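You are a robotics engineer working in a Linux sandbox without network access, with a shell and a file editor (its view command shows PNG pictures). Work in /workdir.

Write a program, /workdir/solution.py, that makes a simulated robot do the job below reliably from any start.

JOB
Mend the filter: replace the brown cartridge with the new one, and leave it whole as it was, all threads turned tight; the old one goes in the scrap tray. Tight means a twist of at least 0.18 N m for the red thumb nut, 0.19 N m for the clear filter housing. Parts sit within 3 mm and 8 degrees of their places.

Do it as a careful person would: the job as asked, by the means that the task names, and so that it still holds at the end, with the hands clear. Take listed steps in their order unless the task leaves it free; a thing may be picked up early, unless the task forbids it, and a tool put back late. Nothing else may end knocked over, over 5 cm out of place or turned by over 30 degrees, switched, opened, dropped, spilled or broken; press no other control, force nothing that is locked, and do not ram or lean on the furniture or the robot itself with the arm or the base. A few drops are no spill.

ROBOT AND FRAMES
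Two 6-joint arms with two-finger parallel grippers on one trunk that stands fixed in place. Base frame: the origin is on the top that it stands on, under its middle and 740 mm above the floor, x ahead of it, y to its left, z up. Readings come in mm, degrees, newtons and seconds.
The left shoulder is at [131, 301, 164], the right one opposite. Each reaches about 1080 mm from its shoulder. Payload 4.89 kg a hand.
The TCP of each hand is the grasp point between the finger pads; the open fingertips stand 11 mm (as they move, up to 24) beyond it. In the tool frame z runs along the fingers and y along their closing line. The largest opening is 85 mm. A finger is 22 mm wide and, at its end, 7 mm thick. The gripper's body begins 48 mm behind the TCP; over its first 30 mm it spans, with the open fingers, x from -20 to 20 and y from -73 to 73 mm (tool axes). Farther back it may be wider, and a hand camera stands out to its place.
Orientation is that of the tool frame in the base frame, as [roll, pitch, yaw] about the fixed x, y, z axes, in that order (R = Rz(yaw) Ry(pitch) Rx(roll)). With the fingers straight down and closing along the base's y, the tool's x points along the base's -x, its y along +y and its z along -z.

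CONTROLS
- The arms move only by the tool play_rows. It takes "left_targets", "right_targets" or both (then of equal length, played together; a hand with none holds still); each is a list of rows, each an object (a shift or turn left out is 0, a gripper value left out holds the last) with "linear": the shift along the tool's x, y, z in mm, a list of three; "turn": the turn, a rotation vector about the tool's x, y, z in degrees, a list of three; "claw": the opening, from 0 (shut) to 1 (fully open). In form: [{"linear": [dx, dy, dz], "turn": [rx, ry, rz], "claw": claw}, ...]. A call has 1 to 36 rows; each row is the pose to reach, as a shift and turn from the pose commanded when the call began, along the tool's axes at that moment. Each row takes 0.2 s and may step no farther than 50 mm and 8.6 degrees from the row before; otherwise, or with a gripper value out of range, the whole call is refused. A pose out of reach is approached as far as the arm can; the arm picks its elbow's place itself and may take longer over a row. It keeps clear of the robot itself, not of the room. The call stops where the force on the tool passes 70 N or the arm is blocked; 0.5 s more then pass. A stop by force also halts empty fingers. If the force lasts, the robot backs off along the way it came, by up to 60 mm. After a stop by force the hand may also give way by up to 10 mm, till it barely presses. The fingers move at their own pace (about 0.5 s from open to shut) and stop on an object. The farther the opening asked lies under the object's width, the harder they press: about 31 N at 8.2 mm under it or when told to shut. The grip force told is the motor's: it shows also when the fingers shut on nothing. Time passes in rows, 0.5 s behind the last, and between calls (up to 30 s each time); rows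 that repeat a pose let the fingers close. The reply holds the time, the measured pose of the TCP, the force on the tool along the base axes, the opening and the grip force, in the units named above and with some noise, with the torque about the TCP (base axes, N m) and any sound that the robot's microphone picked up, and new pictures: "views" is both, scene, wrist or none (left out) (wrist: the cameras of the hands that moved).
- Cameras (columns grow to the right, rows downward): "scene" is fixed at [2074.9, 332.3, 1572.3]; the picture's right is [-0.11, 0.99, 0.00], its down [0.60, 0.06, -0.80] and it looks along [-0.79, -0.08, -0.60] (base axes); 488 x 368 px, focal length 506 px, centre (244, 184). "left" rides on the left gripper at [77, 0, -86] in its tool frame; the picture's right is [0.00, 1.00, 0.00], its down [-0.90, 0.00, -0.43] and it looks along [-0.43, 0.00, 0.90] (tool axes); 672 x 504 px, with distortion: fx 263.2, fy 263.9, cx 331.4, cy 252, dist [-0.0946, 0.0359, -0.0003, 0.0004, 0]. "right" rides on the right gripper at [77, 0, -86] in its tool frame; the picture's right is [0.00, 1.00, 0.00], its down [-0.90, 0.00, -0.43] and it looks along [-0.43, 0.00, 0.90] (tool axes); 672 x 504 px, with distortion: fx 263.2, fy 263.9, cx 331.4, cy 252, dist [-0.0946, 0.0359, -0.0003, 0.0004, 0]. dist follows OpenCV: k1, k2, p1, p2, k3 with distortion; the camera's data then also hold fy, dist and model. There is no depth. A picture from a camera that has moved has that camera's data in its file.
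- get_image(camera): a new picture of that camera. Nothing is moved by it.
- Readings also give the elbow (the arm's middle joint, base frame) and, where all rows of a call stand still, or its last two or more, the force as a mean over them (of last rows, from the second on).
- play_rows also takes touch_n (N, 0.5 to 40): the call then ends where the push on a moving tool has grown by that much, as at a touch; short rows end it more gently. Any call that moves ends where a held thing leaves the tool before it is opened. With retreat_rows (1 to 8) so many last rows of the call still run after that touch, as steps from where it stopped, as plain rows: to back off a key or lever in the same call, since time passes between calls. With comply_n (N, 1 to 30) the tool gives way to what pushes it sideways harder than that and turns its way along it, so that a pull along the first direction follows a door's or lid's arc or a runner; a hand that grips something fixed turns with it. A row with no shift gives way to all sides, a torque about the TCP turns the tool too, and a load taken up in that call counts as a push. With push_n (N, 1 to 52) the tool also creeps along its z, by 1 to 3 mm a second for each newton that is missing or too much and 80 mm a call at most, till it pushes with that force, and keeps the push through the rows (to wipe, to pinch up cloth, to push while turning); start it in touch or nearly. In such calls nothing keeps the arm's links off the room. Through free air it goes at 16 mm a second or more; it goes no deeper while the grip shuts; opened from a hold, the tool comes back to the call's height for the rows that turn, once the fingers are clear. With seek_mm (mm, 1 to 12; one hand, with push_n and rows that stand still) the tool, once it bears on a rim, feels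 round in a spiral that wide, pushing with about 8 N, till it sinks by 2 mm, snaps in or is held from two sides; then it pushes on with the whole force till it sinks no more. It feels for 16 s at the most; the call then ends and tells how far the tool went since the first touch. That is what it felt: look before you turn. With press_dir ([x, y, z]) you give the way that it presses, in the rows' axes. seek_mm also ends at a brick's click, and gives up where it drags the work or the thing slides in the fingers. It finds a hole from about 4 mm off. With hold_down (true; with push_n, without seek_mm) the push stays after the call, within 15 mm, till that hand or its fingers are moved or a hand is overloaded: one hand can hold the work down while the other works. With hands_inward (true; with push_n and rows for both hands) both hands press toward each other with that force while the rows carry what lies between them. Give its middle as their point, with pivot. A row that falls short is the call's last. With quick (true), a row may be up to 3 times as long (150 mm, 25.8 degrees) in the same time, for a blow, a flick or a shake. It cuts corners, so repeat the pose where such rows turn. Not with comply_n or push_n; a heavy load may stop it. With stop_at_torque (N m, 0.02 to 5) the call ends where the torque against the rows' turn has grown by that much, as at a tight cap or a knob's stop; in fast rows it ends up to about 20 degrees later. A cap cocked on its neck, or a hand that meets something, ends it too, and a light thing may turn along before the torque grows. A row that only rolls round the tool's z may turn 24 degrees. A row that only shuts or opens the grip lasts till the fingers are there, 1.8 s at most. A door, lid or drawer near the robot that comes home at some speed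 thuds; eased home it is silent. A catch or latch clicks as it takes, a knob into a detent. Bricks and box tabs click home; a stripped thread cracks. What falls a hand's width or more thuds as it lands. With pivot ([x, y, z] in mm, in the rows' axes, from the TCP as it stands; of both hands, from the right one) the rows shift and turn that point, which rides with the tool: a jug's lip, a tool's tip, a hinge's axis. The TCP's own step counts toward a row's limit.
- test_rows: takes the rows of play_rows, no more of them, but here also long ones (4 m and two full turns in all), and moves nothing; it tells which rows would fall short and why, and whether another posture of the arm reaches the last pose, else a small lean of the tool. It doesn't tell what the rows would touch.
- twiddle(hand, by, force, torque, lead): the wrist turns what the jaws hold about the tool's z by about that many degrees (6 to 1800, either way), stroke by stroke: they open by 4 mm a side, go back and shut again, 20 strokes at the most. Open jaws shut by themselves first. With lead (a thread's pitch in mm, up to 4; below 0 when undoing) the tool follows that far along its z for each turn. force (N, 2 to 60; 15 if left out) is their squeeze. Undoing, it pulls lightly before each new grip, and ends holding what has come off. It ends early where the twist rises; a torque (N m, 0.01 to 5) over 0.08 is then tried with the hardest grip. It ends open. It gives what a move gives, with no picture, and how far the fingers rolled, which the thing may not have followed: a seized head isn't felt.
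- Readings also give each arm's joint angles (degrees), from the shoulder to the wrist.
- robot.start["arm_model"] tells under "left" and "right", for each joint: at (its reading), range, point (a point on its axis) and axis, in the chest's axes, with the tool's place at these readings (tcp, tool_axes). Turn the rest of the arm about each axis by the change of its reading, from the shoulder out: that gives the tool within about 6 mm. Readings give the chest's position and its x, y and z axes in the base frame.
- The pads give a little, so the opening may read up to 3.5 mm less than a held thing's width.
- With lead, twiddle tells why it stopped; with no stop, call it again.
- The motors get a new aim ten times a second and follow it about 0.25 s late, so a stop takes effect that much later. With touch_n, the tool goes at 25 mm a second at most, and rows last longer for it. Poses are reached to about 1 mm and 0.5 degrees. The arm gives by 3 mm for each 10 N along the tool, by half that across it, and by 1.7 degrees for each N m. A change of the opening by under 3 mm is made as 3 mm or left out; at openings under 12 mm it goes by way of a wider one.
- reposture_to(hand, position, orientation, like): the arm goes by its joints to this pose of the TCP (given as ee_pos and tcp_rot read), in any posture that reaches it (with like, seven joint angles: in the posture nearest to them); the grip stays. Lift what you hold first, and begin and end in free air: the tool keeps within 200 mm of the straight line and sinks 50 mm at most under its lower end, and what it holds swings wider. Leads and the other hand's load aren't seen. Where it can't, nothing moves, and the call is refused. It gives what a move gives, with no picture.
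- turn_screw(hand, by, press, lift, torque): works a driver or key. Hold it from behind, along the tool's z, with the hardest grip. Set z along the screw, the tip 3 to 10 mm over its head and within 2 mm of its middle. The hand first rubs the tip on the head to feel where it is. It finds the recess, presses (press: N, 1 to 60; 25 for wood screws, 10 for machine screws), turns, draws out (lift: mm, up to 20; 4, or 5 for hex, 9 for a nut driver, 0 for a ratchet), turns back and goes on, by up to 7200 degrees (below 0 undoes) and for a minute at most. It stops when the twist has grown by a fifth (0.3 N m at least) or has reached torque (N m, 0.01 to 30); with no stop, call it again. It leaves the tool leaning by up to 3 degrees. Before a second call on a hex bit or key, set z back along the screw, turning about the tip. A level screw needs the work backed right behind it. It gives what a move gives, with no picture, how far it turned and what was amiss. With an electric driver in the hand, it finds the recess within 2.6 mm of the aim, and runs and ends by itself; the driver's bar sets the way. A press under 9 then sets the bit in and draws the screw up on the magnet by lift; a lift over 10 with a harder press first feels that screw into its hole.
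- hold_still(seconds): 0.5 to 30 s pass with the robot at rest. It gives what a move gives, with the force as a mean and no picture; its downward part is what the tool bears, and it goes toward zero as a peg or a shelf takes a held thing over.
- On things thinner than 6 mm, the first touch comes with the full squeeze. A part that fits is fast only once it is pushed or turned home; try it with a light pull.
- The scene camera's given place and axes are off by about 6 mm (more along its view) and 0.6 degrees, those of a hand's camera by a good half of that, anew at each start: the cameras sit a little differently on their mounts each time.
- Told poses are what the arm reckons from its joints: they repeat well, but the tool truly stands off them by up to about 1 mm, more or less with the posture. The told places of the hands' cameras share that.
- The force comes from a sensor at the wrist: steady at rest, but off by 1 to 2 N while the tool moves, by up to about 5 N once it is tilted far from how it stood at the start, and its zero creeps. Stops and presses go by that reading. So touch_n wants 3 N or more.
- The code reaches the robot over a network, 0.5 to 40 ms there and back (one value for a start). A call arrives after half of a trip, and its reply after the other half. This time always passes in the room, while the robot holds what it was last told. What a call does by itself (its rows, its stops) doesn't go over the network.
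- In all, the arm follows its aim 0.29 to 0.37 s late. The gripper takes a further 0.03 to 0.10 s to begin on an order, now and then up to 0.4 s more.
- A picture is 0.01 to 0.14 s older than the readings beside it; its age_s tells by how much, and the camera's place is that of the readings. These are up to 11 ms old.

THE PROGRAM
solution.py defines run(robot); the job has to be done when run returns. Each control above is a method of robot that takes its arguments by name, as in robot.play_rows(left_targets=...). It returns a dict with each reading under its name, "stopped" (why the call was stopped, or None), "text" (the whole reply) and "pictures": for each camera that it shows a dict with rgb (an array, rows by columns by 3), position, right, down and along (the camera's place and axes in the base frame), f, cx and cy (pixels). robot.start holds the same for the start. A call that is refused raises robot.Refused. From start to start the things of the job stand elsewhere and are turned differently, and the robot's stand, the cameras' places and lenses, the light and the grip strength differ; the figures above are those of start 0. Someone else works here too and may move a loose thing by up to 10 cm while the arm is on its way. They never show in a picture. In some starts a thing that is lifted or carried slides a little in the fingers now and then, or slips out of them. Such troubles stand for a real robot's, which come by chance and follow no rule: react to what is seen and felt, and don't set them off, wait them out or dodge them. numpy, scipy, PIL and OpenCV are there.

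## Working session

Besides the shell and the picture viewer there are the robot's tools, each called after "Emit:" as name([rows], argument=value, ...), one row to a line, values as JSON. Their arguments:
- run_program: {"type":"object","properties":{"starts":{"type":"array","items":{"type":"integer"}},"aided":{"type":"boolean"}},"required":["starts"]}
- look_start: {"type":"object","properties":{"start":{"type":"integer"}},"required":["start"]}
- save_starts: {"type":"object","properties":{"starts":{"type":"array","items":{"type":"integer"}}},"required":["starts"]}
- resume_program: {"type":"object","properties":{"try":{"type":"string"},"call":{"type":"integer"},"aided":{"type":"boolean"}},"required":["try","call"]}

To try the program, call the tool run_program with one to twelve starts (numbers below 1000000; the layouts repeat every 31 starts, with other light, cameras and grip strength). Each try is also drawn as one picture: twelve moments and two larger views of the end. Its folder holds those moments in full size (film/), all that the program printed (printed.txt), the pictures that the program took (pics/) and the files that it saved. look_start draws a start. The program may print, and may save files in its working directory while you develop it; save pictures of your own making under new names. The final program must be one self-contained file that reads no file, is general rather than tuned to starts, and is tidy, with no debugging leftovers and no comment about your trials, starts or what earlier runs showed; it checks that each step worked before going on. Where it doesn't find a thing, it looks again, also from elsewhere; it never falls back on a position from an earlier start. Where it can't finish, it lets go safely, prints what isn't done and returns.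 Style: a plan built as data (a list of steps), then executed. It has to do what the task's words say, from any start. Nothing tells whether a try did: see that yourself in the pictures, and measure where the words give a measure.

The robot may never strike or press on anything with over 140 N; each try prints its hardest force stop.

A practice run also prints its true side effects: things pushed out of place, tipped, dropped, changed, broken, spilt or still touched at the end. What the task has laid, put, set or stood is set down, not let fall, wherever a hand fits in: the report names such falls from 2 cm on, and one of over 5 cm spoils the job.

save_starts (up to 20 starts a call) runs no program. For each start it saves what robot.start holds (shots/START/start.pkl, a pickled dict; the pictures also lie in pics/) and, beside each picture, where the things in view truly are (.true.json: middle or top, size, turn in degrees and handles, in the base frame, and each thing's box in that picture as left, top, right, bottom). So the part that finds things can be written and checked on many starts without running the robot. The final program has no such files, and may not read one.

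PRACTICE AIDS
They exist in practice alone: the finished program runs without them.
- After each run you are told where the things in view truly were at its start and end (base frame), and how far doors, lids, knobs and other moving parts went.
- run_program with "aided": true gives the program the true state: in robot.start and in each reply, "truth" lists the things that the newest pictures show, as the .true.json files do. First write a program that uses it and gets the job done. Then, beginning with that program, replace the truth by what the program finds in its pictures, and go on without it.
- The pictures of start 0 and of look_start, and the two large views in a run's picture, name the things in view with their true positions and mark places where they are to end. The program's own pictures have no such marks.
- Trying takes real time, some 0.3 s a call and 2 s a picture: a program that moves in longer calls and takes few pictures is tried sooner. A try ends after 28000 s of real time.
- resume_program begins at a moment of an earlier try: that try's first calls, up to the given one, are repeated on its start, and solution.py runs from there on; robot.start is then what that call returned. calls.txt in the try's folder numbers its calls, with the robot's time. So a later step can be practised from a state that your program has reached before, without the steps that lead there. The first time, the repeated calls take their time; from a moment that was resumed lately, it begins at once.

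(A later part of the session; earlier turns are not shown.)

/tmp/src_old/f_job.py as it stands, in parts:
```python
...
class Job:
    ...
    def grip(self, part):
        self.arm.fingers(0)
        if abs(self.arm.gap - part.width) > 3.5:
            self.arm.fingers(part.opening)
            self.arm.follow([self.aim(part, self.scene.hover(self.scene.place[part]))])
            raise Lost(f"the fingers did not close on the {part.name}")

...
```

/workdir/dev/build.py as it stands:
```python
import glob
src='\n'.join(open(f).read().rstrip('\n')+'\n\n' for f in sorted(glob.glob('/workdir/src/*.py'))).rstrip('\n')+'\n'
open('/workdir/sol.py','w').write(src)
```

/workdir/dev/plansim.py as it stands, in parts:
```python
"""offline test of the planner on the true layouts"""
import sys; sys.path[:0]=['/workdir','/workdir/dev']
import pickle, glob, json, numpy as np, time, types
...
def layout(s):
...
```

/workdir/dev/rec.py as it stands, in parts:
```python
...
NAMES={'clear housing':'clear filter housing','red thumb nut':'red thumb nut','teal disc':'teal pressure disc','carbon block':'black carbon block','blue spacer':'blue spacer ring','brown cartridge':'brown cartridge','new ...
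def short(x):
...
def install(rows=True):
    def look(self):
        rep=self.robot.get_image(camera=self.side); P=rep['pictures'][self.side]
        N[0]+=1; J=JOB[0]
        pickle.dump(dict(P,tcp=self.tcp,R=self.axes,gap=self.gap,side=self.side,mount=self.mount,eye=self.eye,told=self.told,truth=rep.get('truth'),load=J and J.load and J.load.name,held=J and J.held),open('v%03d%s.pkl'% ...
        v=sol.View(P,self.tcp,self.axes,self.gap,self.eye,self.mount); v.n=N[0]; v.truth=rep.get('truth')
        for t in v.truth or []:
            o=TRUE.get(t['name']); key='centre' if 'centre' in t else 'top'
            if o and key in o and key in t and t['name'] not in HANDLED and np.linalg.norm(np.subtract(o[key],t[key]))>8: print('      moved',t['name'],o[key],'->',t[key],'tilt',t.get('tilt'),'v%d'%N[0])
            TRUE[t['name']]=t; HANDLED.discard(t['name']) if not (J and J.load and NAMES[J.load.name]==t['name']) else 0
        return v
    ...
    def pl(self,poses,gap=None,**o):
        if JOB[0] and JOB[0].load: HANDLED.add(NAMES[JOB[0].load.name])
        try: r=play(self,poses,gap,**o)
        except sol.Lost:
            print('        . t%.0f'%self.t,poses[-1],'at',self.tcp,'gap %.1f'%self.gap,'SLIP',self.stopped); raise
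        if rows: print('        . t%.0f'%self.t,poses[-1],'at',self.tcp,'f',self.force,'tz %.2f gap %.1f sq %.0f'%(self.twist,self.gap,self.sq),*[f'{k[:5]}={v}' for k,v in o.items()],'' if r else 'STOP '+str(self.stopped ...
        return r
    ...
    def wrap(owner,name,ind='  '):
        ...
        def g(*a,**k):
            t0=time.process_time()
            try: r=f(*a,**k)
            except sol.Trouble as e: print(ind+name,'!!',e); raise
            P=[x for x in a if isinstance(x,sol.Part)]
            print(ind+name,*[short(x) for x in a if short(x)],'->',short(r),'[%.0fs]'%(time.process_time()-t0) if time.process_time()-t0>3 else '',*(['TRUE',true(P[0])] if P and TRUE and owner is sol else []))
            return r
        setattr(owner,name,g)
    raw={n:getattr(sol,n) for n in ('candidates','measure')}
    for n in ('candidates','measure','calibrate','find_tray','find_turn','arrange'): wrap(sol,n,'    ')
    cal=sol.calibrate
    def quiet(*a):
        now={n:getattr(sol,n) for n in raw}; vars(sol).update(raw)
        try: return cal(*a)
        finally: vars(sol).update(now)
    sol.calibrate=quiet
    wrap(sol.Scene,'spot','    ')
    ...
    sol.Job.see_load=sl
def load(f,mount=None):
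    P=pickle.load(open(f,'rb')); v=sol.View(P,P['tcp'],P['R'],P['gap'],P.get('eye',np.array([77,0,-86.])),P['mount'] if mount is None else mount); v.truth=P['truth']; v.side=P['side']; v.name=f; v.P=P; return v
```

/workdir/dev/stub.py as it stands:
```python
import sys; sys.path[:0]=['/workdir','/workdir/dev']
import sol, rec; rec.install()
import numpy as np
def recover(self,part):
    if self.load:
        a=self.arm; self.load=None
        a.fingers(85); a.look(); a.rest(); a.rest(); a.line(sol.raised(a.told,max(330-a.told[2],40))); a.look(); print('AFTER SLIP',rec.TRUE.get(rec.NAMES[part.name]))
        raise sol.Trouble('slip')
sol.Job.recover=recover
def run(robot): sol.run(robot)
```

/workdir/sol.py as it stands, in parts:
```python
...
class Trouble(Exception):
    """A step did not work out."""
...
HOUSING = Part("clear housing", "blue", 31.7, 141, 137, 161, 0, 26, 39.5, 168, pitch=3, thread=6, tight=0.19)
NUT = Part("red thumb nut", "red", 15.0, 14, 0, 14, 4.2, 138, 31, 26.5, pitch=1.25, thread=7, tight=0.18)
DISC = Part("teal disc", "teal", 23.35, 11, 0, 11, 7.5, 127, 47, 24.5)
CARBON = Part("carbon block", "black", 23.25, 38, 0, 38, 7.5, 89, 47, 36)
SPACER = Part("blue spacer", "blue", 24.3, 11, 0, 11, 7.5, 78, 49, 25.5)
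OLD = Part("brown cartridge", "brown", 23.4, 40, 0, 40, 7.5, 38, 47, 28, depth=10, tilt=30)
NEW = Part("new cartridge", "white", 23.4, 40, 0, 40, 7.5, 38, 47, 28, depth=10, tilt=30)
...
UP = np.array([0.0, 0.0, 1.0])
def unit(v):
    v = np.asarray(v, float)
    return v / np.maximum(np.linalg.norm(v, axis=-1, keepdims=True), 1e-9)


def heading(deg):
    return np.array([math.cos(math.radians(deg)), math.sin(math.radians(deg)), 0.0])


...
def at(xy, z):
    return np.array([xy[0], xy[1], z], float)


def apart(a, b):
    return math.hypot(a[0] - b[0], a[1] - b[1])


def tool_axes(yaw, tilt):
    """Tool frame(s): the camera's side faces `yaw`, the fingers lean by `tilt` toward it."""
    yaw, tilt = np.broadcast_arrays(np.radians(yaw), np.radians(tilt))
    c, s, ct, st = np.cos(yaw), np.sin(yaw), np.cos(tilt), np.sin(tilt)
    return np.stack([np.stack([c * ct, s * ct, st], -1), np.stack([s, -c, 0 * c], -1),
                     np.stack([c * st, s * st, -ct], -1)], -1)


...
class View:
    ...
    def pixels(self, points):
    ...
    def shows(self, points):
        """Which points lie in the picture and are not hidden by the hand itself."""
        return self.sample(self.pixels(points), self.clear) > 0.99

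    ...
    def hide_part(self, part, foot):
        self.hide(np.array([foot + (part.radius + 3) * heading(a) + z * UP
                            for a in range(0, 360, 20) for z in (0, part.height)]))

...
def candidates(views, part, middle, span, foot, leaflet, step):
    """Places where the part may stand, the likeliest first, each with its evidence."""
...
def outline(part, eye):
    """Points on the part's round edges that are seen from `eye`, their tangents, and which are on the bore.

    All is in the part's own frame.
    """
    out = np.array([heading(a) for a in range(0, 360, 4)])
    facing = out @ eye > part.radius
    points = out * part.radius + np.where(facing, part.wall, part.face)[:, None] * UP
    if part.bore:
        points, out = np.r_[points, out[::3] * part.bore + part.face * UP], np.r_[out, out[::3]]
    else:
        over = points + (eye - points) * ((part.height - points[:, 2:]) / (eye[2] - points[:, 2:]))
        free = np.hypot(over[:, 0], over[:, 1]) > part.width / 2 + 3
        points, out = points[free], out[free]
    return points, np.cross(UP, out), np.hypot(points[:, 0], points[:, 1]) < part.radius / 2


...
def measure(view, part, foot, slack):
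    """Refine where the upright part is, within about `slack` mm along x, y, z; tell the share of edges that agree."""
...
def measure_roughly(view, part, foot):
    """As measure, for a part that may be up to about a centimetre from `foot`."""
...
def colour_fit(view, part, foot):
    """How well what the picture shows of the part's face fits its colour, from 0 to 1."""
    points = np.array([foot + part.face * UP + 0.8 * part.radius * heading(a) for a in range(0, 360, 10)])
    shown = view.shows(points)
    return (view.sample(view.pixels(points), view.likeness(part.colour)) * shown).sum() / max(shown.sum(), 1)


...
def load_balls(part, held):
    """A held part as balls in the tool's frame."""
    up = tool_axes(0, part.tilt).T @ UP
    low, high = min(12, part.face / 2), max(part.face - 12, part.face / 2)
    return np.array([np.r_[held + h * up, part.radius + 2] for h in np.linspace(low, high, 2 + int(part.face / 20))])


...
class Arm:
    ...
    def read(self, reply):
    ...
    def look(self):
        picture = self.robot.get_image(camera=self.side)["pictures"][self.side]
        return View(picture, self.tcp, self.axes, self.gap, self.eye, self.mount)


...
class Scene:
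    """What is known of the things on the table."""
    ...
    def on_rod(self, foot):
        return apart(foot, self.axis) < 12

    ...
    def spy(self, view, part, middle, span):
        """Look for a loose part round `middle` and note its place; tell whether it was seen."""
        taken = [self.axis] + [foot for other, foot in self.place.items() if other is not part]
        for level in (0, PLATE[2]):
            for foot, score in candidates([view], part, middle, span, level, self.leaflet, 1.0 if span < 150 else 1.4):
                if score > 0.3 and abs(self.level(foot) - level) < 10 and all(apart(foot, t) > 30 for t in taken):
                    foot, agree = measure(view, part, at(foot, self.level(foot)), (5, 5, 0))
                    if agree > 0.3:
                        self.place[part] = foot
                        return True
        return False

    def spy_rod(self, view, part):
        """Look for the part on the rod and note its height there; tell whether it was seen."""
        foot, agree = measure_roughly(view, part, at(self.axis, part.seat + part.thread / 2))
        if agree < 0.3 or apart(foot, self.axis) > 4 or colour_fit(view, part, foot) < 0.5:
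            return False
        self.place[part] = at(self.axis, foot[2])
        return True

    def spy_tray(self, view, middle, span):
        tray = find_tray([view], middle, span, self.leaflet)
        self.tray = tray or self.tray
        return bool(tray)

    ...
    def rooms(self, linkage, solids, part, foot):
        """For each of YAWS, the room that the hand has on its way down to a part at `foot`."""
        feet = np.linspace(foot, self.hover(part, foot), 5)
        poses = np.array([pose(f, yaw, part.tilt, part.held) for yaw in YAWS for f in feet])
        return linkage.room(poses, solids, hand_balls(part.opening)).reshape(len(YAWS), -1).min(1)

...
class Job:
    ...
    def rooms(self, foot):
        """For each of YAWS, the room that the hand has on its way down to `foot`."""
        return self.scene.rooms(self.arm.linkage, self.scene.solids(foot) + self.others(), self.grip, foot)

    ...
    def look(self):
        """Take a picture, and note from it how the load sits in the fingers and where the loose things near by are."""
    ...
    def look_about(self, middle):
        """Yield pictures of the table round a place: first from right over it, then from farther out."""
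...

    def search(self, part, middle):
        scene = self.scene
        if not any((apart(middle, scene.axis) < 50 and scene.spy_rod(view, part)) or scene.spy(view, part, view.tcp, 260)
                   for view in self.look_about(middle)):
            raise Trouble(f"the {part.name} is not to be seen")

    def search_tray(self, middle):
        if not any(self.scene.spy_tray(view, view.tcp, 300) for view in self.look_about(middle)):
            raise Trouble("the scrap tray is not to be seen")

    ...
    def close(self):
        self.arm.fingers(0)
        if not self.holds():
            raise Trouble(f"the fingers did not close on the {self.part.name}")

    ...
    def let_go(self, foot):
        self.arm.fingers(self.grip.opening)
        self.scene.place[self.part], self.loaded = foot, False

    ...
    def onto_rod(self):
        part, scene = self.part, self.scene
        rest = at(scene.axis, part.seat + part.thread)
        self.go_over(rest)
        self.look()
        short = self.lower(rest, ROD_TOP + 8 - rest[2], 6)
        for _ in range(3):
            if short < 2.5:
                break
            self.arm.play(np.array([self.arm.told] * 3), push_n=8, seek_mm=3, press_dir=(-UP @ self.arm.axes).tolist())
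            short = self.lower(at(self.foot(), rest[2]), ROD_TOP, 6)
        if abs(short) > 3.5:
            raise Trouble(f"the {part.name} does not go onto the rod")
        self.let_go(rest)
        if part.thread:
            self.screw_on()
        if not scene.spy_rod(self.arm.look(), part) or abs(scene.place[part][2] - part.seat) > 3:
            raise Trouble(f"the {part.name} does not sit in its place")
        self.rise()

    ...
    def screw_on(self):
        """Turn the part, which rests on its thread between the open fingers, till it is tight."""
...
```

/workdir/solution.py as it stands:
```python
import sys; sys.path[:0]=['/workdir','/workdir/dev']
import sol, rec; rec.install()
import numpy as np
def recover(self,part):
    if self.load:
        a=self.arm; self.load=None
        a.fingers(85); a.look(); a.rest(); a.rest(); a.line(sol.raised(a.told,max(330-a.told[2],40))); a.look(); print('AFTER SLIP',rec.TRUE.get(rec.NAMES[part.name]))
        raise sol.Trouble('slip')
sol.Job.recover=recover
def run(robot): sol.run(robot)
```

```bash
cd /workdir && python3 - <<'E'
f='src/f_job.py'; s=open(f).read()
a=s.index('    def search(self, part, middle):'); b=s.index('    def search_tray')
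s=s[:a]+'''    def search(self, part, middle):
        near_rod = part is self.part and apart(middle, self.scene.axis) < 50
        for view in self.look_about(middle):
            if near_rod and self.scene.spy_rod(view, part) or self.scene.spy(view, part, view.tcp, 260):
                return
        raise Trouble(f"the {part.name} is not to be seen")

'''+s[b:]
open(f,'w').write(s)
E
python3 dev/build.py; cat > dev/evspy.py <<'E'
import sys; sys.path[:0]=['/workdir','/workdir/dev']
import rec, sol, glob, numpy as np, time, pickle
from sol import *
from plansim import layout
PARTS=(HOUSING,NUT,DISC,CARBON,SPACER,OLD,NEW); rng=np.random.default_rng(0); out=[]
for d in sys.argv[2:]:
    s=int(d.split('start')[1])%31; st,S=layout(s); T={}
    for f in sorted(glob.glob(d+'/v*.pkl')):
        v=rec.load(f)
        for t in v.truth or []: T[t['name']]=t
        if v.tcp[2]>420 or not v.mount.any(): continue
        now={t['name'] for t in v.truth}
        true={p:np.subtract(T[rec.NAMES[p.name]]['centre'],[0,0,p.height/2]) if rec.NAMES[p.name] in T else S.place[p] for p in PARTS}
        load=[p for p in PARTS if p.name==v.P['load']]
        if load: v.hide_part(load[0],v.tcp+v.tool@v.P['held'])
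        for p in PARTS:
            if p in load: continue
            S.place={q:x.copy() for q,x in true.items() if q not in load}
            loose=not S.on_rod(true[p]) and rec.NAMES[p.name] in now
            taken=[S.axis]+[x for q,x in S.place.items() if q is not p]
            for level in (0,26):
                for foot,score in candidates([v],p,v.tcp,260,level,S.leaflet,1.4):
                    if score>0.15 and abs(S.level(foot)-level)<10:
                        g,ag=measure(v,p,at(foot,S.level(foot)),(5,5,0))
                        out.append(dict(f=f,p=p.name,score=score,agree=ag,fit=colour_fit(v,p,g),err=apart(g,true[p]),level=level,near=min(apart(g,t) for t in taken),d=apart(g,v.tcp),foot=g,loose=loose))
            if loose: out.append(dict(f=f,p=p.name,score=-1,d=apart(true[p],v.tcp),err=0,near=99,shown=v.shows(np.array([true[p]+p.face*UP+p.radius*heading(a) for a in range(0,360,20)])).mean()))
pickle.dump(out,open(sys.argv[1],'wb'))
E
(python3 dev/evspy.py /tmp/ev1.pkl runs/018_start{0,1,2,3,4} & python3 dev/evspy.py /tmp/ev2.pkl runs/018_start{7,13,19,24} ; wait) 2>&1 | tail; cat > /tmp/an.py <<'E'
import pickle, numpy as np
np.set_printoptions(precision=2,suppress=True,linewidth=200)
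O=pickle.load(open('/tmp/ev1.pkl','rb'))+pickle.load(open('/tmp/ev2.pkl','rb'))
for p in sorted({o['p'] for o in O}):
    X=[o for o in O if o['p']==p]; tp=[o for o in X if o['score']>0 and o['err']<8]; fp=[o for o in X if o['score']>0 and o['err']>=8 and o['near']>30]; pres=[o for o in X if o['score']<0 and o['shown']>.7 and o['d']<200]
    ok={o['f'] for o in tp if o['score']>.3 and o['agree']>.3}
    print(p,'present',len(pres),'found',sum(o['f'] in ok for o in pres),'tp',len(tp),'score',np.percentile([o['score'] for o in tp],[0,10,50]) if tp else 0,'agree',np.percentile([o['agree'] for o in tp],[0,10,50]) if tp else 0,'err',np.percentile([o['err'] for o in tp],[50,90,100]) if tp else 0,'fp',len(fp))
    for o in sorted(fp,key=lambda o:-o['score'])[:4]: print('    FP',o['f'][9:],'s %.2f a %.2f fit %.2f err %.0f d %.0f'%(o['score'],o['agree'],o['fit'],o['err'],o['d']),o['foot'])
    print('    near',[(round(o['score'],2),round(float(o['agree']),2)) for o in tp if o['d']<25][:14])
E
python3 /tmp/an.py
```

```text
Traceback (most recent call last):
  File "/workdir/dev/evspy.py", line 11, in <module>
    if v.tcp[2]>420 or not v.mount.any(): continue
                           ^^^^^^^
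AttributeError: 'View' object has no attribute 'mount'. Did you mean: 'remount'?
Traceback (most recent call last):
  File "/workdir/dev/evspy.py", line 11, in <module>
    if v.tcp[2]>420 or not v.mount.any(): continue
                           ^^^^^^^
AttributeError: 'View' object has no attribute 'mount'. Did you mean: 'remount'?Traceback (most recent call last):
  File "/tmp/an.py", line 3, in <module>
    O=pickle.load(open('/tmp/ev1.pkl','rb'))+pickle.load(open('/tmp/ev2.pkl','rb'))
                  ~~~~^^^^^^^^^^^^^^^^^^^^^
FileNotFoundError: [Errno 2] No such file or directory: '/tmp/ev1.pkl'
```

```bash
cd /workdir && sed -i "s/v.mount.any()/v.P['mount'].any()/" dev/evspy.py && export OMP_NUM_THREADS=1 && time (python3 dev/evspy.py /tmp/ev1.pkl runs/018_start{0,1,2,3,4} & python3 dev/evspy.py /tmp/ev2.pkl runs/018_start{7,13,19,24} ; wait) 2>&1 | tail; python3 /tmp/an.py
```

```text
blue spacer present 8 found 8 tp 14 score [0.41 0.55 0.79] agree [0.72 0.79 0.82] err [1.37 3.12 3.59] fp 0
    near [(0.8, 0.79), (0.8, 0.88), (0.8, 0.78), (0.79, 0.83), (0.79, 0.86), (0.79, 0.72)]
brown cartridge present 0 found 0 tp 13 score [0.52 0.57 0.61] agree [0.33 0.34 0.58] err [2.38 3.06 3.28] fp 5
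    FP start1/v027.pkl s 0.31 a 0.23 fit 0.82 err 33 d 181 [  55.52 -100.46   26.  ]
    FP start13/v033.pkl s 0.20 a 0.27 fit 0.69 err 41 d 173 [213.92 -13.35  26.  ]
    FP start0/v041.pkl s 0.18 a 0.09 fit 1.00 err 36 d 206 [319.28 253.23   4.  ]
    FP start3/v034.pkl s 0.17 a 0.34 fit 0.83 err 44 d 259 [463.8  146.98   4.  ]
    near [(0.63, 0.35), (0.7, 0.4), (0.63, 0.33), (0.61, 0.35), (0.64, 0.38), (0.67, 0.33)]
carbon block present 9 found 8 tp 19 score [0.16 0.22 0.72] agree [0.31 0.4  0.85] err [1.71 2.79 3.05] fp 42
    FP start2/v037.pkl s 0.26 a 0.19 fit 0.81 err 49 d 225 [ 238.49 -222.42    0.  ]
    FP start2/v030.pkl s 0.26 a 0.18 fit 0.97 err 49 d 222 [ 241.14 -219.48    0.  ]
    FP start4/v035.pkl s 0.23 a 0.51 fit 0.95 err 278 d 145 [ 89.15 -25.37   0.  ]
    FP start2/v035.pkl s 0.23 a 0.20 fit 1.00 err 417 d 215 [-55.32  -0.12   0.  ]
    near [(0.77, 0.91), (0.18, 0.38), (0.23, 0.4), (0.16, 0.31)]
clear housing present 12 found 10 tp 14 score [0.16 0.17 0.4 ] agree [0.6  0.62 0.79] err [2.66 3.63 3.65] fp 0
    near [(0.78, 0.99)]
new cartridge present 46 found 45 tp 63 score [0.16 0.39 0.66] agree [0.32 0.5  0.72] err [1.35 1.95 3.38] fp 1
    FP start4/v033.pkl s 0.23 a 0.42 fit 1.00 err 322 d 212 [214.72 -28.2   26.  ]
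    near [(0.67, 0.91), (0.62, 0.94), (0.52, 0.92), (0.53, 0.63), (0.82, 0.78), (0.51, 0.82)]
red thumb nut present 49 found 47 tp 52 score [0.25 0.63 0.72] agree [0.54 0.77 0.96] err [1.04 1.83 2.23] fp 1
    FP start0/v040.pkl s 0.18 a 0.55 fit 1.00 err 207 d 151 [288.68 217.6    4.  ]
    near [(0.76, 0.89)]
teal disc present 17 found 17 tp 24 score [0.22 0.47 0.77] agree [0.6  0.66 0.78] err [1.06 1.85 2.73] fp 0
    near [(0.81, 0.68), (0.81, 0.92)]
real	3m43.433s
user	5m53.569s
sys	0m3.513s
```

```bash
cd /workdir && sed -i 's/if agree > 0.3:/if agree > 0.35:/' src/e_scene.py && python3 dev/build.py && cat > dev/evrod.py <<'E'
import sys; sys.path[:0]=['/workdir','/workdir/dev']
import rec, sol, glob, numpy as np, time, pickle
from sol import *
from plansim import layout
np.set_printoptions(precision=2,suppress=True,linewidth=200)
PARTS=(HOUSING,NUT,DISC,CARBON,SPACER,OLD,NEW); rng=np.random.default_rng(0); H={}; R={}; F={}
for d in sys.argv[1:]:
    s=int(d.split('start')[1])%31; st,S=layout(s); T={}
    for f in sorted(glob.glob(d+'/v*.pkl')):
        v=rec.load(f)
        for t in v.truth or []: T[t['name']]=t
        if v.tcp[2]>300 or not v.P['mount'].any(): continue
        true={p:np.subtract(T[rec.NAMES[p.name]]['centre'],[0,0,p.height/2]) if rec.NAMES[p.name] in T else at(S.axis,p.seat) for p in PARTS}
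        load=[p for p in PARTS if p.name==v.P['load']]
        if load:
            p=load[0]; g=v.tcp+v.tool@p.held; t0=time.time(); a,ag=measure_roughly(v,p,g); dt=time.time()-t0
            b,_=measure_roughly(v,p,g+unit(rng.normal(size=3))*9)
            H.setdefault(p.name,[]).append(np.r_[(a-g)@v.tool,ag,np.linalg.norm(a-b),colour_fit(v,p,a),dt])
        elif apart(v.tcp,S.axis)<40:
            on=[p for p in PARTS if S.on_rod(true[p])]; top=max(on,key=lambda p:true[p][2]+p.height)
            for p in PARTS:
                a,ag=measure_roughly(v,p,at(S.axis,p.seat+p.thread/2))
                (R if p is top else F).setdefault(p.name,[]).append(np.r_[apart(a,S.axis),a[2]-p.seat,ag,colour_fit(v,p,a),v.tcp[2]]) if (p is top or p not in on) else 0
for n,D in (('held dx dy dz agree conv fit dt',H),('rod dxy dz agree fit z',R),('absent',F)):
    print(n)
    for k,x in D.items():
        x=np.array(x); print('  ',k,len(x),'min',x.min(0),'med',np.median(x,0),'max',x.max(0), 'accept %d'%((x[:,0]<4)&(x[:,2]>.3)&(x[:,3]>.5)).sum() if D is not H else '')
E
time python3 dev/evrod.py runs/018_start{0,1,2,3,4,7,13,19,24}
```

```text
held dx dy dz agree conv fit dt
   clear housing 9 min [-2.35 -0.37 -2.75  0.47  0.05  0.78  0.32] med [-0.89  0.31 -0.09  0.52  0.52  1.    0.58] max [1.28 1.29 3.82 0.58 7.63 1.   0.77] 
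   red thumb nut 10 min [-0.88 -0.2  -0.66  0.67  0.    0.71  0.32] med [-0.2  -0.01 -0.02  0.7   0.01  0.93  0.57] max [0.45 0.19 0.42 0.72 0.02 1.   0.65] 
   teal disc 11 min [-0.9  -0.38 -0.77  0.55  0.    0.96  0.38] med [ 0.09 -0.03  0.1   0.66  0.    1.    0.75] max [0.31 0.24 0.86 0.72 0.   1.   1.17] 
   carbon block 9 min [-0.54 -0.34  0.    0.5   0.    1.    0.32] med [0.12 0.08 0.38 0.58 0.   1.   0.58] max [1.04 0.29 0.79 0.61 1.7  1.   0.92] 
   blue spacer 14 min [-0.51 -0.17 -3.32  0.45  0.    0.86  0.36] med [-0.14  0.   -0.06  0.69  0.    0.99  0.76] max [0.71 0.23 0.63 0.77 0.   1.   1.27] 
   brown cartridge 6 min [ 0.3  -0.25 -0.4   0.47  0.    1.    0.33] med [ 0.77 -0.1   0.02  0.52  0.    1.    0.6 ] max [1.85 0.07 0.67 0.53 0.03 1.   0.74] 
   new cartridge 6 min [-0.81 -0.14 -0.65  0.31  0.    0.92  0.39] med [-0.05 -0.01 -0.09  0.47  0.02  1.    0.71] max [ 1.25  0.19  1.2   0.5  11.35  1.    0.95] 
rod dxy dz agree fit z
   red thumb nut 36 min [  0.14   0.28   0.85   0.79 166.  ] med [  0.57   1.15   0.98   1.   181.45] max [  1.74   2.5    1.     1.   197.3 ] accept 36
   teal disc 9 min [  0.18   1.09   0.87   1.   193.8 ] med [  0.7    1.48   0.89   1.   194.5 ] max [  1.35   1.85   0.91   1.   195.  ] accept 9
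   carbon block 8 min [  0.55   1.7    0.78   0.56 205.6 ] med [  1.19   2.48   0.8    1.   205.85] max [  1.95   3.42   0.88   1.   206.9 ] accept 8
   blue spacer 8 min [  0.53   0.91   0.77   0.86 193.9 ] med [  0.73   1.79   0.8    0.86 195.25] max [  1.95   2.18   0.88   0.87 195.9 ] accept 8
   brown cartridge 6 min [  0.61   2.48   0.79   1.   206.1 ] med [  0.8    3.65   0.86   1.   206.3 ] max [  1.67   4.81   0.9    1.   207.2 ] accept 6
absent
   clear housing 67 min [  0.3  -74.97   0.17   0.   166.  ] med [  4.93  -1.19   0.39   0.   195.7 ] max [ 21.87  36.91   0.65   0.14 207.2 ] accept 0
   new cartridge 67 min [  0.24  -0.07   0.4    0.   166.  ] med [  2.77  16.25   0.57   0.   195.7 ] max [  6.    24.21   0.9    0.8  207.2 ] accept 1
   red thumb nut 31 min [  0.79 -56.7    0.32   0.   193.8 ] med [ 19.68  25.47   0.69   0.   195.7 ] max [ 31.18  41.98   0.94   0.   207.2 ] accept 0
   teal disc 22 min [  0.24 -57.01   0.34   0.   193.9 ] med [  1.33  -9.86   0.66   0.   205.8 ] max [ 19.27  24.06   0.89   0.   207.2 ] accept 0
   carbon block 14 min [  0.63 -44.97   0.49   0.   193.9 ] med [  2.11 -26.87   0.78   0.   195.8 ] max [  5.63   7.67   0.89   0.31 207.2 ] accept 0
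   blue spacer 6 min [  0.13 -17.76   0.79   0.   206.1 ] med [  0.82 -16.21   0.85   0.   206.3 ] max [  1.88 -15.13   0.91   0.   207.2 ] accept 0
real	8m57.641s
user	8m44.380s
sys	0m1.181s
```

```bash
cd /workdir && python3 - <<'E'
f='dev/rec.py'; s=open(f).read()
s=s.replace("if JOB[0] and JOB[0].load: HANDLED.add(NAMES[JOB[0].load.name])","if JOB[0] and JOB[0].loaded: HANDLED.add(NAMES[JOB[0].part.name])")
s=s.replace("load=J and J.load and J.load.name","load=J and J.loaded and J.part.name")
s=s.replace("if not (J and J.load and NAMES[J.load.name]==t['name'])","if not (J and J.loaded and NAMES[J.part.name]==t['name'])")
s=s.replace("except sol.Lost:","except sol.Trouble:")
a=s.index("    raw={n:getattr"); b=s.index("def load(f")
s=s[:a]+'''    for n in ('calibrate','find_turn','arrange'): wrap(sol,n,'    ')
    wrap(sol.Scene,'spot','    '); wrap(sol.Job,'lower','    ')
    def tf(p):
        t=true(p); return t and (np.subtract(t[0],[0,0,p.height/2]),t[1])
    for n in ('spy','spy_rod'):
        def mk(f,n):
            def g(self,view,part,*a):
                old=self.place.get(part); r=f(self,view,part,*a); t=tf(part); new=self.place.get(part)
                if part is JOB[0].part or (r and (old is None or sol.apart(old,new)>6)): print('    '+n,short(view),short(part),r,new,'TRUE',t)
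                return r
            return g
        setattr(sol.Scene,n,mk(getattr(sol.Scene,n),n))
    st=sol.Scene.spy_tray
    def tr(self,view,*a):
        r=st(self,view,*a); t=TRUE.get('filter scrap'); print('    tray',short(view),r,self.tray,'TRUE',t and (t['top'],t['yaw'])); return r
    sol.Scene.spy_tray=tr
    mr=sol.measure_roughly
    def m(view,part,foot):
        r=mr(view,part,foot); print('    rough',short(view),short(part),'shift',(r[0]-foot),'agree %.2f'%r[1],'foot',r[0],'TRUE',tf(part)); return r
    sol.measure_roughly=m
    gf=sol.Job.go_over
    def go(self,foot):
        r=self.rooms(foot); gf(self,foot); print('    over',foot,'tilt',self.grip.tilt,'yaw %.0f'%self.arm.told[3],'room %.0f of %.0f'%(r[round(self.arm.told[3]/10)%36],r.max()))
    sol.Job.go_over=go
def logged(robot,rows=True):
    """run with all the detail in log.txt; print only a short summary"""
    import sys, io, traceback
    out=sys.stdout; log=open('log.txt','w',buffering=1); sys.stdout=log
    try: install(rows); sol.run(robot)
    except Exception: traceback.print_exc(file=log)
    finally: sys.stdout=out; log.close()
    L=open('log.txt').read().splitlines()
    for l in [l for l in L if l.startswith(('Trouble','Stopped','Traceback')) or 'SLIP' in l or ' moved ' in l][:8]+L[-1:]: print(l.strip()[:130])
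'''+s[b:]
open(f,'w').write(s)
open('dev/stub.py','w').write('''import sys; sys.path[:0]=['/workdir','/workdir/dev']
import rec
def run(robot): rec.logged(robot)
''')
E
cp dev/stub.py solution.py; export OMP_NUM_THREADS=1; timeout 550 python3 dev/mock.py 3 | cut -c1-170
```

```text
    find_turn (v1,v3,v4,v6) [227.5 -12.5   0. ] -> 46 
Done: look round
    arrange -> (-11.36,([ 358.8 -283.6  608.3  180.5    0. ],[ 384.  -366.2  608.3  165.4    0. ],[ 386.8 -452.6  608.3  150.2    0. ],[ 367.  -536.8  608.3  135.1    0. 
    arrange -> (-11.36,([349.  263.8 607.9 175.7   0. ],[380.9 349.9 607.9 191.8   0. ],[387.8 441.6 607.9 207.8   0. ],[369.  531.5 607.9 223.9   0. ])) 
Done: choose the working arm
    calibrate ((v13,housing),(v14,housing),(v15,housing),(v16,housing)) [227.5 -12.5   0. ] -> ([226. -14.   0.],[-0.3 -0.5 -0.5 -0.   0.  -0. ],0.14) 
    find_turn (v1,v3,v4,v6) [226. -14.   0.] -> 46 
Done: measure the filter
    spot (distance,distance,distance,distance) housing () -> [166. 146.   0.] 
    over [166. 146.   0.] tilt 0.0 yaw 190 room 64 of 64
    rough v20 housing shift [-0.1 -0.1 -0. ] agree 0.57 foot [165.9 145.9  70. ] TRUE (array([166. , 146. ,  69.5]), 0)
    lower [166. 146.   0.] 45 4 -> 0.20 
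    spy v21 housing True [166.1 146.1   0. ] TRUE (array([166. , 146. ,  -0.5]), 0)
Done: unscrew the housing and set it aside
    calibrate ((v13,housing),(v14,housing),(v15,housing),(v16,housing)) [226. -14.   0.] -> ([226. -14.   0.],[-0.3 -0.5 -0.6 -0.   0.  -0. ],0.10) 
Done: measure the nut
    spot (distance,distance,distance,distance) nut () -> [ 246. -174.    0.] 
    over [ 246. -174.    0.] tilt 0.0 yaw 110 room 39 of 39
    rough v26 nut shift [-0.  0. -0.] agree 0.69 foot [ 246. -174.   70.] TRUE (array([ 246., -174.,   70.]), 0)
    lower [ 246. -174.    0.] 45 4 -> 0.06 
    spy v27 nut True [ 246.  -174.1    0. ] TRUE (array([ 246., -174.,    0.]), 0)
Done: unscrew the nut and set it aside
    over [226. -14. 127.] tilt 0.0 yaw 110 room 40 of 59
    spot (distance,distance,distance,distance) disc () -> [386.  46.   0.] 
    over [386.  46.   0.] tilt 0.0 yaw 80 room 40 of 54
    rough v28 disc shift [0.  0.1 0.1] agree 0.72 foot [386.   46.1  70.1] TRUE (array([386. ,  46. ,  70.5]), 0)
    lower [386.  46.   0.] 45 4 -> 0.09 
    spy v29 disc True [386.  46.   0.] TRUE (array([386. ,  46. ,   0.5]), 0)
Done: set the disc aside
    over [226. -14.  89.] tilt 0.0 yaw 60 room 49 of 55
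    spot (distance,distance,distance,distance) block () -> [ 106. -154.    0.] 
    over [ 106. -154.    0.] tilt 0.0 yaw 40 room 49 of 51
    rough v30 block shift [-0.  0.  0.] agree 0.65 foot [ 106. -154.   70.] TRUE (array([ 106., -154.,   70.]), 0)
    lower [ 106. -154.    0.] 45 4 -> 0.03 
    spy v31 block True [ 106. -154.    0.] TRUE (array([ 106., -154.,    0.]), 0)
Done: set the carbon block aside
    over [226. -14.  78.] tilt 0.0 yaw 60 room 48 of 55
    spot (distance,distance,distance,distance) spacer () -> [ 346. -174.    0.] 
    over [ 346. -174.    0.] tilt 0.0 yaw 60 room 41 of 47
    rough v32 spacer shift [0.  0.1 0.1] agree 0.76 foot [ 346.  -173.9   70.1] TRUE (array([ 346. , -174. ,   70.5]), 0)
    lower [ 346. -174.    0.] 45 4 -> 0.10 
    spy v33 spacer True [ 345.9 -174.1    0. ] TRUE (array([ 346. , -174. ,    0.5]), 0)
Done: set the spacer aside
    over [226. -14.  38.] tilt 30 yaw 70 room 44 of 50
    over [491. 181.   4.] tilt 30 yaw 160 room 23 of 23
    rough v34 brown shift [-0.  -0.   0.2] agree 0.53 foot [491.  181.   74.2] TRUE (array([491., 181.,  74.]), 0)
    tray v34 True (array([488., 181.,   0.]), 70) TRUE None
    lower [491. 181.   4.] 45 4 -> 0.16 
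    tray v35 True (array([488., 181.,   0.]), 70) TRUE None
    spy v35 brown True [491. 181.   4.] TRUE (array([491., 181.,   4.]), 0)
Done: put the brown cartridge in the scrap tray
    over [323.  -71.9   0. ] tilt 30 yaw 130 room 42 of 43
    spy v36 new True [323. -72.   0.] TRUE (array([323., -72.,   0.]), 0)
    over [226. -14.  38.] tilt 30 yaw 100 room 42 of 52
    rough v37 new shift [-0.   0.   0.2] agree 0.53 foot [226.  -14.  170.2] TRUE (array([226., -14., 170.]), 0)
    lower [226. -14.  38.] 120.00 6 -> 0.18 
    rough v38 new shift [ 0.  0. -0.] agree 0.69 foot [226. -14.  38.] TRUE (array([226., -14.,  38.]), 0)
    spy_rod v38 new True [226. -14.  38.] TRUE (array([226., -14.,  38.]), 0)
Done: put the new cartridge on
    over [ 345.9 -174.1    0. ] tilt 0.0 yaw 120 room 42 of 64
    spy v39 spacer True [ 346.  -174.1    0. ] TRUE (array([ 346. , -174. ,    0.5]), 0)
    over [226. -14.  78.] tilt 0.0 yaw 100 room 40 of 55
    rough v40 spacer shift [-0.   0.1  0.1] agree 0.76 foot [226.  -13.9 170.1] TRUE (array([226. , -14. , 169.5]), 0)
    lower [226. -14.  78.] 80.00 6 -> 0.12 
    rough v41 spacer shift [0.  0.  0.1] agree 0.89 foot [226.  -14.   78.1] TRUE (array([226. , -14. ,  78.5]), 0)
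    spy_rod v41 spacer True [226.  -14.   78.1] TRUE (array([226. , -14. ,  78.5]), 0)
Done: put the spacer back
    over [ 106. -154.    0.] tilt 0.0 yaw 70 room 50 of 51
    spy v42 block True [ 106. -154.    0.] TRUE (array([ 106., -154.,    0.]), 0)
    over [226. -14.  89.] tilt 0.0 yaw 90 room 48 of 55
    rough v43 block shift [-0. -0.  0.] agree 0.64 foot [226. -14. 170.] TRUE (array([226., -14., 170.]), 0)
    lower [226. -14.  89.] 69.00 6 -> 0.03 
    rough v44 block shift [ 0.  -0.1 -0.1] agree 0.70 foot [226.  -14.1  88.9] TRUE (array([226., -14.,  89.]), 0)
    spy_rod v44 block True [226.  -14.   88.9] TRUE (array([226., -14.,  89.]), 0)
Done: put the carbon block back
    over [386.   45.9   0. ] tilt 0.0 yaw 80 room 40 of 54
    spy v45 disc True [386.   45.9   0. ] TRUE (array([386. ,  46. ,   0.5]), 0)
    over [226. -14. 127.] tilt 0.0 yaw 60 room 53 of 59
    rough v46 disc shift [0.  0.  0.1] agree 0.71 foot [226.  -14.  170.1] TRUE (array([226. , -14. , 169.5]), 0)
    lower [226. -14. 127.] 31.00 6 -> 0.10 
    rough v47 disc shift [0.1 0.1 0.1] agree 0.92 foot [226.  -13.9 127.1] TRUE (array([226. , -14. , 126.5]), 0)
    spy_rod v47 disc True [226.  -14.  127.1] TRUE (array([226. , -14. , 126.5]), 0)
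Done: put the disc back
    over [ 246.1 -174.     0. ] tilt 0.0 yaw 110 room 39 of 39
    spy v48 nut True [ 246.1 -174.1    0. ] TRUE (array([ 246., -174.,    0.]), 0)
    over [226. -14. 145.] tilt 0.0 yaw 120 room 47 of 64
    rough v49 nut shift [-0.  0.  0.] agree 0.68 foot [226. -14. 170.] TRUE (array([226., -14., 170.]), 0)
    lower [226. -14. 145.] 13.00 6 -> 0.04 
    rough v50 nut shift [-0.  -0.  -3.4] agree 1.00 foot [225.9 -14.  138.1] TRUE (array([226., -14., 138.]), 0)
    spy_rod v50 nut True [226.  -14.  138.1] TRUE (array([226., -14., 138.]), 0)
Done: screw the nut on tight
    over [166.  146.1   0. ] tilt 0.0 yaw 170 room 64 of 64
    spy v51 housing True [166.1 146.    0. ] TRUE (array([166. , 146. ,  -0.5]), 0)
Trouble: the hand has no free way with the clear housing.
    spot (distance,distance,distance,distance) housing ([166.1 146.  238.  170.    0. ]) -> [ 346. -134.    0.] 
    over [ 346. -134.    0.] tilt 0.0 yaw 160 room 64 of 64
    rough v52 housing shift [-0.2  0.   0.4] agree 0.56 foot [ 345.8 -134.    70.4] TRUE (array([ 346. , -134. ,   70.5]), 0)
    lower [ 346. -134.    0.] 45 4 -> 0.35 
    spy v53 housing True [ 346.2 -134.1    0. ] TRUE (array([ 346. , -134. ,   -0.5]), 0)
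    over [ 346.2 -134.1    0. ] tilt 0.0 yaw 160 room 64 of 64
    spy v54 housing True [ 346.2 -134.     0. ] TRUE (array([ 346. , -134. ,   -0.5]), 0)
Trouble: the hand has no free way with the clear housing.
    spot (distance,distance,distance,distance) housing ([166.1 146.  238.  170.    0. ],[ 346.2 -134.   238.   160.     0. ]) -> [ 286. -174.    0.] 
    over [ 286. -174.    0.] tilt 0.0 yaw 150 room 48 of 64
    rough v55 housing shift [-0.2  0.1  0.4] agree 0.57 foot [ 285.8 -173.9   70.4] TRUE (array([ 286. , -174. ,   70.5]), 0)
    lower [ 286. -174.    0.] 45 4 -> 0.36 
    spy v56 housing True [ 286.2 -174.1    0. ] TRUE (array([ 286. , -174. ,   -0.5]), 0)
    over [ 286.2 -174.1    0. ] tilt 0.0 yaw 150 room 48 of 64
    spy v57 housing True [ 286.1 -174.1    0. ] TRUE (array([ 286. , -174. ,   -0.5]), 0)
Trouble: the hand has no free way with the clear housing.
    spot (distance,distance,distance,distance) housing ([166.1 146.  238.  170.    0. ],[ 346.2 -134.   238.   160.     0. ],[ 286.1 -174.1  238.   150.     0. ]) -> [386
    over [386. -74.   0.] tilt 0.0 yaw 160 room 64 of 64
    rough v58 housing shift [-0.2  0.   0.3] agree 0.56 foot [385.8 -74.   70.3] TRUE (array([386. , -74. ,  70.5]), 0)
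    lower [386. -74.   0.] 45 4 -> 0.29 
    spy v59 housing True [386.2 -74.1   0. ] TRUE (array([386. , -74. ,  -0.5]), 0)
    over [386.2 -74.1   0. ] tilt 0.0 yaw 160 room 64 of 64
    spy v60 housing True [386.1 -74.    0. ] TRUE (array([386. , -74. ,  -0.5]), 0)
Trouble: the hand has no free way with the clear housing.
    spot (distance,distance,distance,distance) housing ([166.1 146.  238.  170.    0. ],[ 346.2 -134.   238.   160.     0. ],[ 286.1 -174.1  238.   150.     0. ],[386.1 -
    over [406. -14.   0.] tilt 0.0 yaw 170 room 64 of 64
    rough v61 housing shift [-0.2  0.   0.4] agree 0.57 foot [405.8 -14.   70.4] TRUE (array([406. , -14. ,  70.5]), 0)
    tray v61 True (array([491., 178.,   0.]), 70) TRUE None
    lower [406. -14.   0.] 45 4 -> 0.36 
    tray v62 True (array([491., 178.,   0.]), 70) TRUE None
    spy v62 housing True [406.2 -14.    0. ] TRUE (array([406. , -14. ,  -0.5]), 0)
    over [406.2 -14.    0. ] tilt 0.0 yaw 170 room 64 of 64
    tray v63 True (array([491., 178.,   0.]), 70) TRUE None
    spy v63 housing True [406.2 -14.    0. ] TRUE (array([406. , -14. ,  -0.5]), 0)
Trouble: the hand has no free way with the clear housing.
    spot (distance,distance,distance,distance) housing ([166.1 146.  238.  170.    0. ],[ 346.2 -134.   238.   160.     0. ],[ 286.1 -174.1  238.   150.     0. ],[386.1 -
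    over [106. 126.   0.] tilt 0.0 yaw 150 room 64 of 64
    rough v64 housing shift [-0.  0.  0.] agree 0.57 foot [105.9 126.   70. ] TRUE (array([106. , 126. ,  70.5]), 0)
    lower [106. 126.   0.] 45 4 -> 0.05 
    spy v65 housing True [106.1 125.9   0. ] TRUE (array([106. , 126. ,  -0.5]), 0)
    over [106.1 125.9   0. ] tilt 0.0 yaw 150 room 64 of 64
    spy v66 housing True [106.  125.9   0. ] TRUE (array([106. , 126. ,  -0.5]), 0)
Trouble: the hand has no free way with the clear housing.
Stopped: it did not work in 6 attempts.
    spot (distance,distance,distance,distance) housing ([166.1 146.  238.  170.    0. ],[ 346.2 -134.   238.   160.     0. ],[ 286.1 -174.1  238.   150.     0. ],[386.1 -
    over [106. 126.   0.] tilt 0.0 yaw 150 room 64 of 64
    rough v67 housing shift [-0.2  0.1  0.3] agree 0.57 foot [105.8 126.1  70.3] TRUE (array([106. , 126. ,  70.5]), 0)
    lower [106. 126.   0.] 45 4 -> 0.34 
    spy v68 housing True [106.2 125.9   0. ] TRUE (array([106. , 126. ,  -0.5]), 0)
Not done: screw the housing on tight; take the hand away.
END ['3'] t 650 pics 68 cpu 101 least room [33.3, 281, [106.0, -154.0, 206.0, 40.0, 0.0]] rise [-0.11] [[-120, 140, 0], [0, 0, 138], [0, 0, 127], [0, 0, 89], [0, 0, 78], 
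```

```bash
cd /workdir && cat > /tmp/h.py <<'E'
import sys; sys.path[:0]=['/workdir','/workdir/dev']
import rec, glob, pickle
from sol import *
ims=[]
for d in (0,1,2,4,7,19):
    for f in sorted(glob.glob(f'runs/018_start{d}/v*.pkl')):
        if pickle.load(open(f,'rb'))['load']=='clear housing':
            v=rec.load(f); foot=v.tcp+v.tool@HOUSING.held; c=v.pixels(foot+130*UP).astype(int); k=2; 
            im=cv2.resize(cv2.cvtColor(v.rgb,cv2.COLOR_RGB2BGR)[c[1]-150:c[1]+110,c[0]-120:c[0]+120],None,fx=k,fy=k,interpolation=cv2.INTER_CUBIC)
            if d in(0,4,19):
              for r,z in ((31.7,137),(31.7,141),(19.5,161),(19.5,141),(30,0)):
                for p in v.pixels(np.array([foot+r*heading(a)+z*UP for a in range(0,360,12)])): cv2.circle(im,tuple(((p-c+[120,150]+.5)*k-.5).round().astype(int)),1,(0,255,0),-1)
            ims.append(im); break
cv2.imwrite('dev/z.png',np.vstack([np.hstack(ims[:3]),np.hstack(ims[3:])]))
E
python3 /tmp/h.py
```

```text
(no output)
```

View /workdir/dev/z.png

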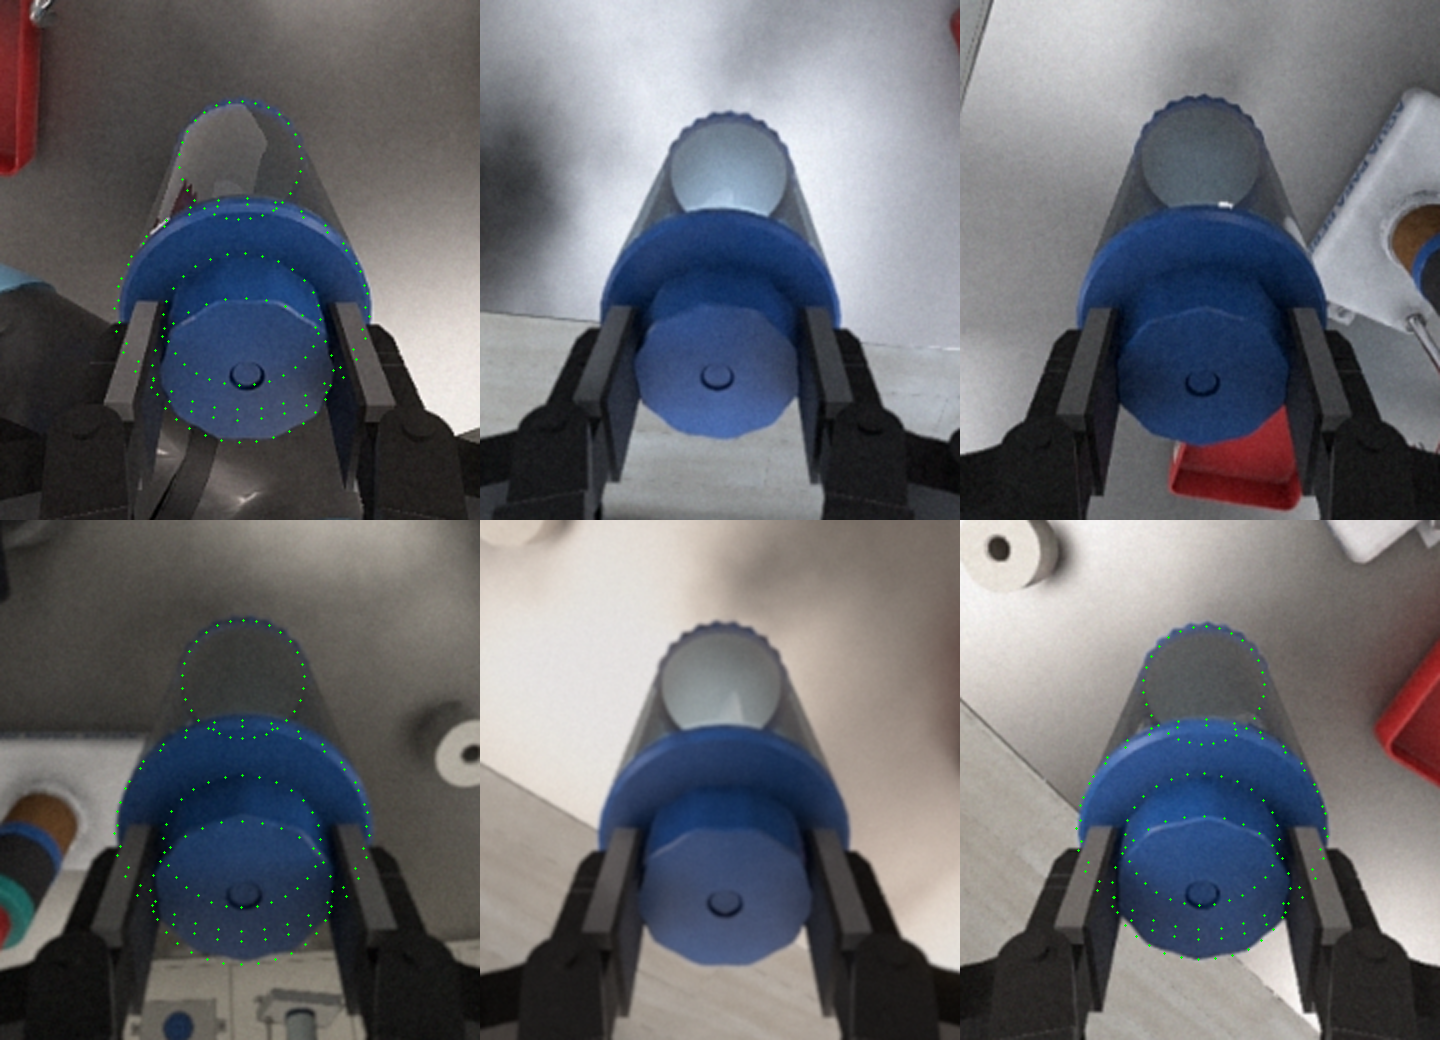

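```bash
cd /workdir && python3 - <<'E'
def sub(f,a,b):
    s=open(f).read(); assert s.count(a)==1,(f,a,s.count(a)); open(f,'w').write(s.replace(a,b))
sub('src/b2_find.py','''        over = points + (eye - points) * ((part.height - points[:, 2:]) / (eye[2] - points[:, 2:]))
        free = np.hypot(over[:, 0], over[:, 1]) > part.width / 2 + 3
        points, out = points[free], out[free]
''','''        knob = out * (part.width / 2 - 0.5) + part.height * UP
        passing = lambda p, z: np.hypot(*(p + (eye - p) * (z - p[:, 2:]) / (eye[2] - p[:, 2:]))[:, :2].T)
        free = np.r_[passing(points, part.height) > part.width / 2 + 3, passing(knob, part.face) > part.radius + 2]
        points, out = np.r_[points, knob][free], np.r_[out, out][free]
''')
sub('src/c_room.py','''    up = tool_axes(0, part.tilt).T @ UP
    low, high = min(12, part.face / 2), max(part.face - 12, part.face / 2)
    return np.array([np.r_[held + h * up, part.radius + 2] for h in np.linspace(low, high, 2 + int(part.face / 20))])
''','''    balls = [((part.radius - 5) * heading(a) + 6 * UP, 7) for a in range(0, 360, 30)] + [(7 * UP, 8)]
    balls += [(h * UP, part.radius + 2) for h in np.arange(part.radius, part.face, 22)]
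    return np.array([np.r_[held + point @ tool_axes(0, part.tilt), radius] for point, radius in balls])
''')
s=open('src/e_scene.py').read(); a=s.index('    def spy_rod'); b=s.index('    def spy_tray')
s=s[:a]+'''    def rise_on_rod(self, view, part):
        """How far over its seat the part is seen on the rod, or None."""
        foot, agree = measure_roughly(view, part, at(self.axis, part.seat + part.thread / 2))
        if agree < 0.3 or apart(foot, self.axis) > 5 or colour_fit(view, part, foot) < 0.5:
            return None
        if part.thread:
            foot, _ = measure(view, part, at(self.axis, foot[2]), (0, 0, 4))
        return foot[2] - part.seat

'''+s[b:]; open('src/e_scene.py','w').write(s)
s=open('src/f_job.py').read(); a=s.index('    def search(self, part, middle):'); b=s.index('    def search_tray')
s=s[:a]+'''    def search(self, part, middle):
        scene = self.scene
        for view in self.look_about(middle):
            rise = scene.rise_on_rod(view, part) if part is self.part and apart(middle, scene.axis) < 50 else None
            if rise is not None:
                scene.place[part] = at(scene.axis, part.seat + np.clip(rise, 0, part.thread))
            if rise is not None or scene.spy(view, part, view.tcp, 260):
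                return
        raise Trouble(f"the {part.name} is not to be seen")

'''+s[b:]; open('src/f_job.py','w').write(s)
sub('src/f_job.py','''        self.let_go(rest)
        if part.thread:
            self.screw_on()
        if not scene.spy_rod(self.arm.look(), part) or abs(scene.place[part][2] - part.seat) > 3:
''','''        self.let_go(at(rest, part.seat))
        if part.thread:
            self.screw_on()
        rise = scene.rise_on_rod(self.arm.look(), part)
        if rise is None or abs(rise) > 3:
''')
sub('dev/rec.py',"for n in ('spy','spy_rod'):","wrap(sol.Scene,'rise_on_rod','    ')\n    for n in ('spy',):")
E
python3 dev/build.py; cat > /tmp/h.py <<'E'
import sys; sys.path[:0]=['/workdir','/workdir/dev']
import rec, glob, pickle
from sol import *
np.set_printoptions(precision=2,suppress=True); rng=np.random.default_rng(0)
for f in sorted(glob.glob(f'runs/018_start*/v*.pkl')):
    if pickle.load(open(f,'rb'))['load']=='clear housing':
        v=rec.load(f); foot=v.tcp+v.tool@HOUSING.held; a,ag=measure_roughly(v,HOUSING,foot); b=[measure_roughly(v,HOUSING,foot+unit(rng.normal(size=3))*8)[0] for _ in range(3)]
        print(f,(a-foot)@v.tool,round(ag,2),np.linalg.norm(b-a,axis=1))
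E
python3 /tmp/h.py
```

```text
runs/018_start0/v020.pkl [0.08 0.81 0.47] 0.51 [0.   0.01 0.1 ]
runs/018_start0/v045.pkl [-0.24 -0.56 -0.16] 0.53 [0. 0. 0.]
runs/018_start1/v020.pkl [-1.55 -0.39 -0.27] 0.51 [0. 0. 0.]
runs/018_start13/v020.pkl [-0.39 -0.01  0.56] 0.52 [0.   0.   0.03]
runs/018_start19/v020.pkl [-0.01  0.33  0.31] 0.49 [0.01 0.   0.33]
runs/018_start2/v020.pkl [-0.76 -0.19 -0.17] 0.53 [0.01 0.   0.  ]
runs/018_start24/v020.pkl [-1.01 -0.2   0.23] 0.45 [0.   0.01 0.  ]
runs/018_start3/v020.pkl [ 0.13  0.69 -0.69] 0.53 [0. 0. 0.]
runs/018_start4/v020.pkl [1.24 0.5  0.24] 0.55 [0.01 0.01 0.  ]
runs/018_start7/v020.pkl [-1.12  0.29 -0.5 ] 0.48 [0. 0. 0.]
```

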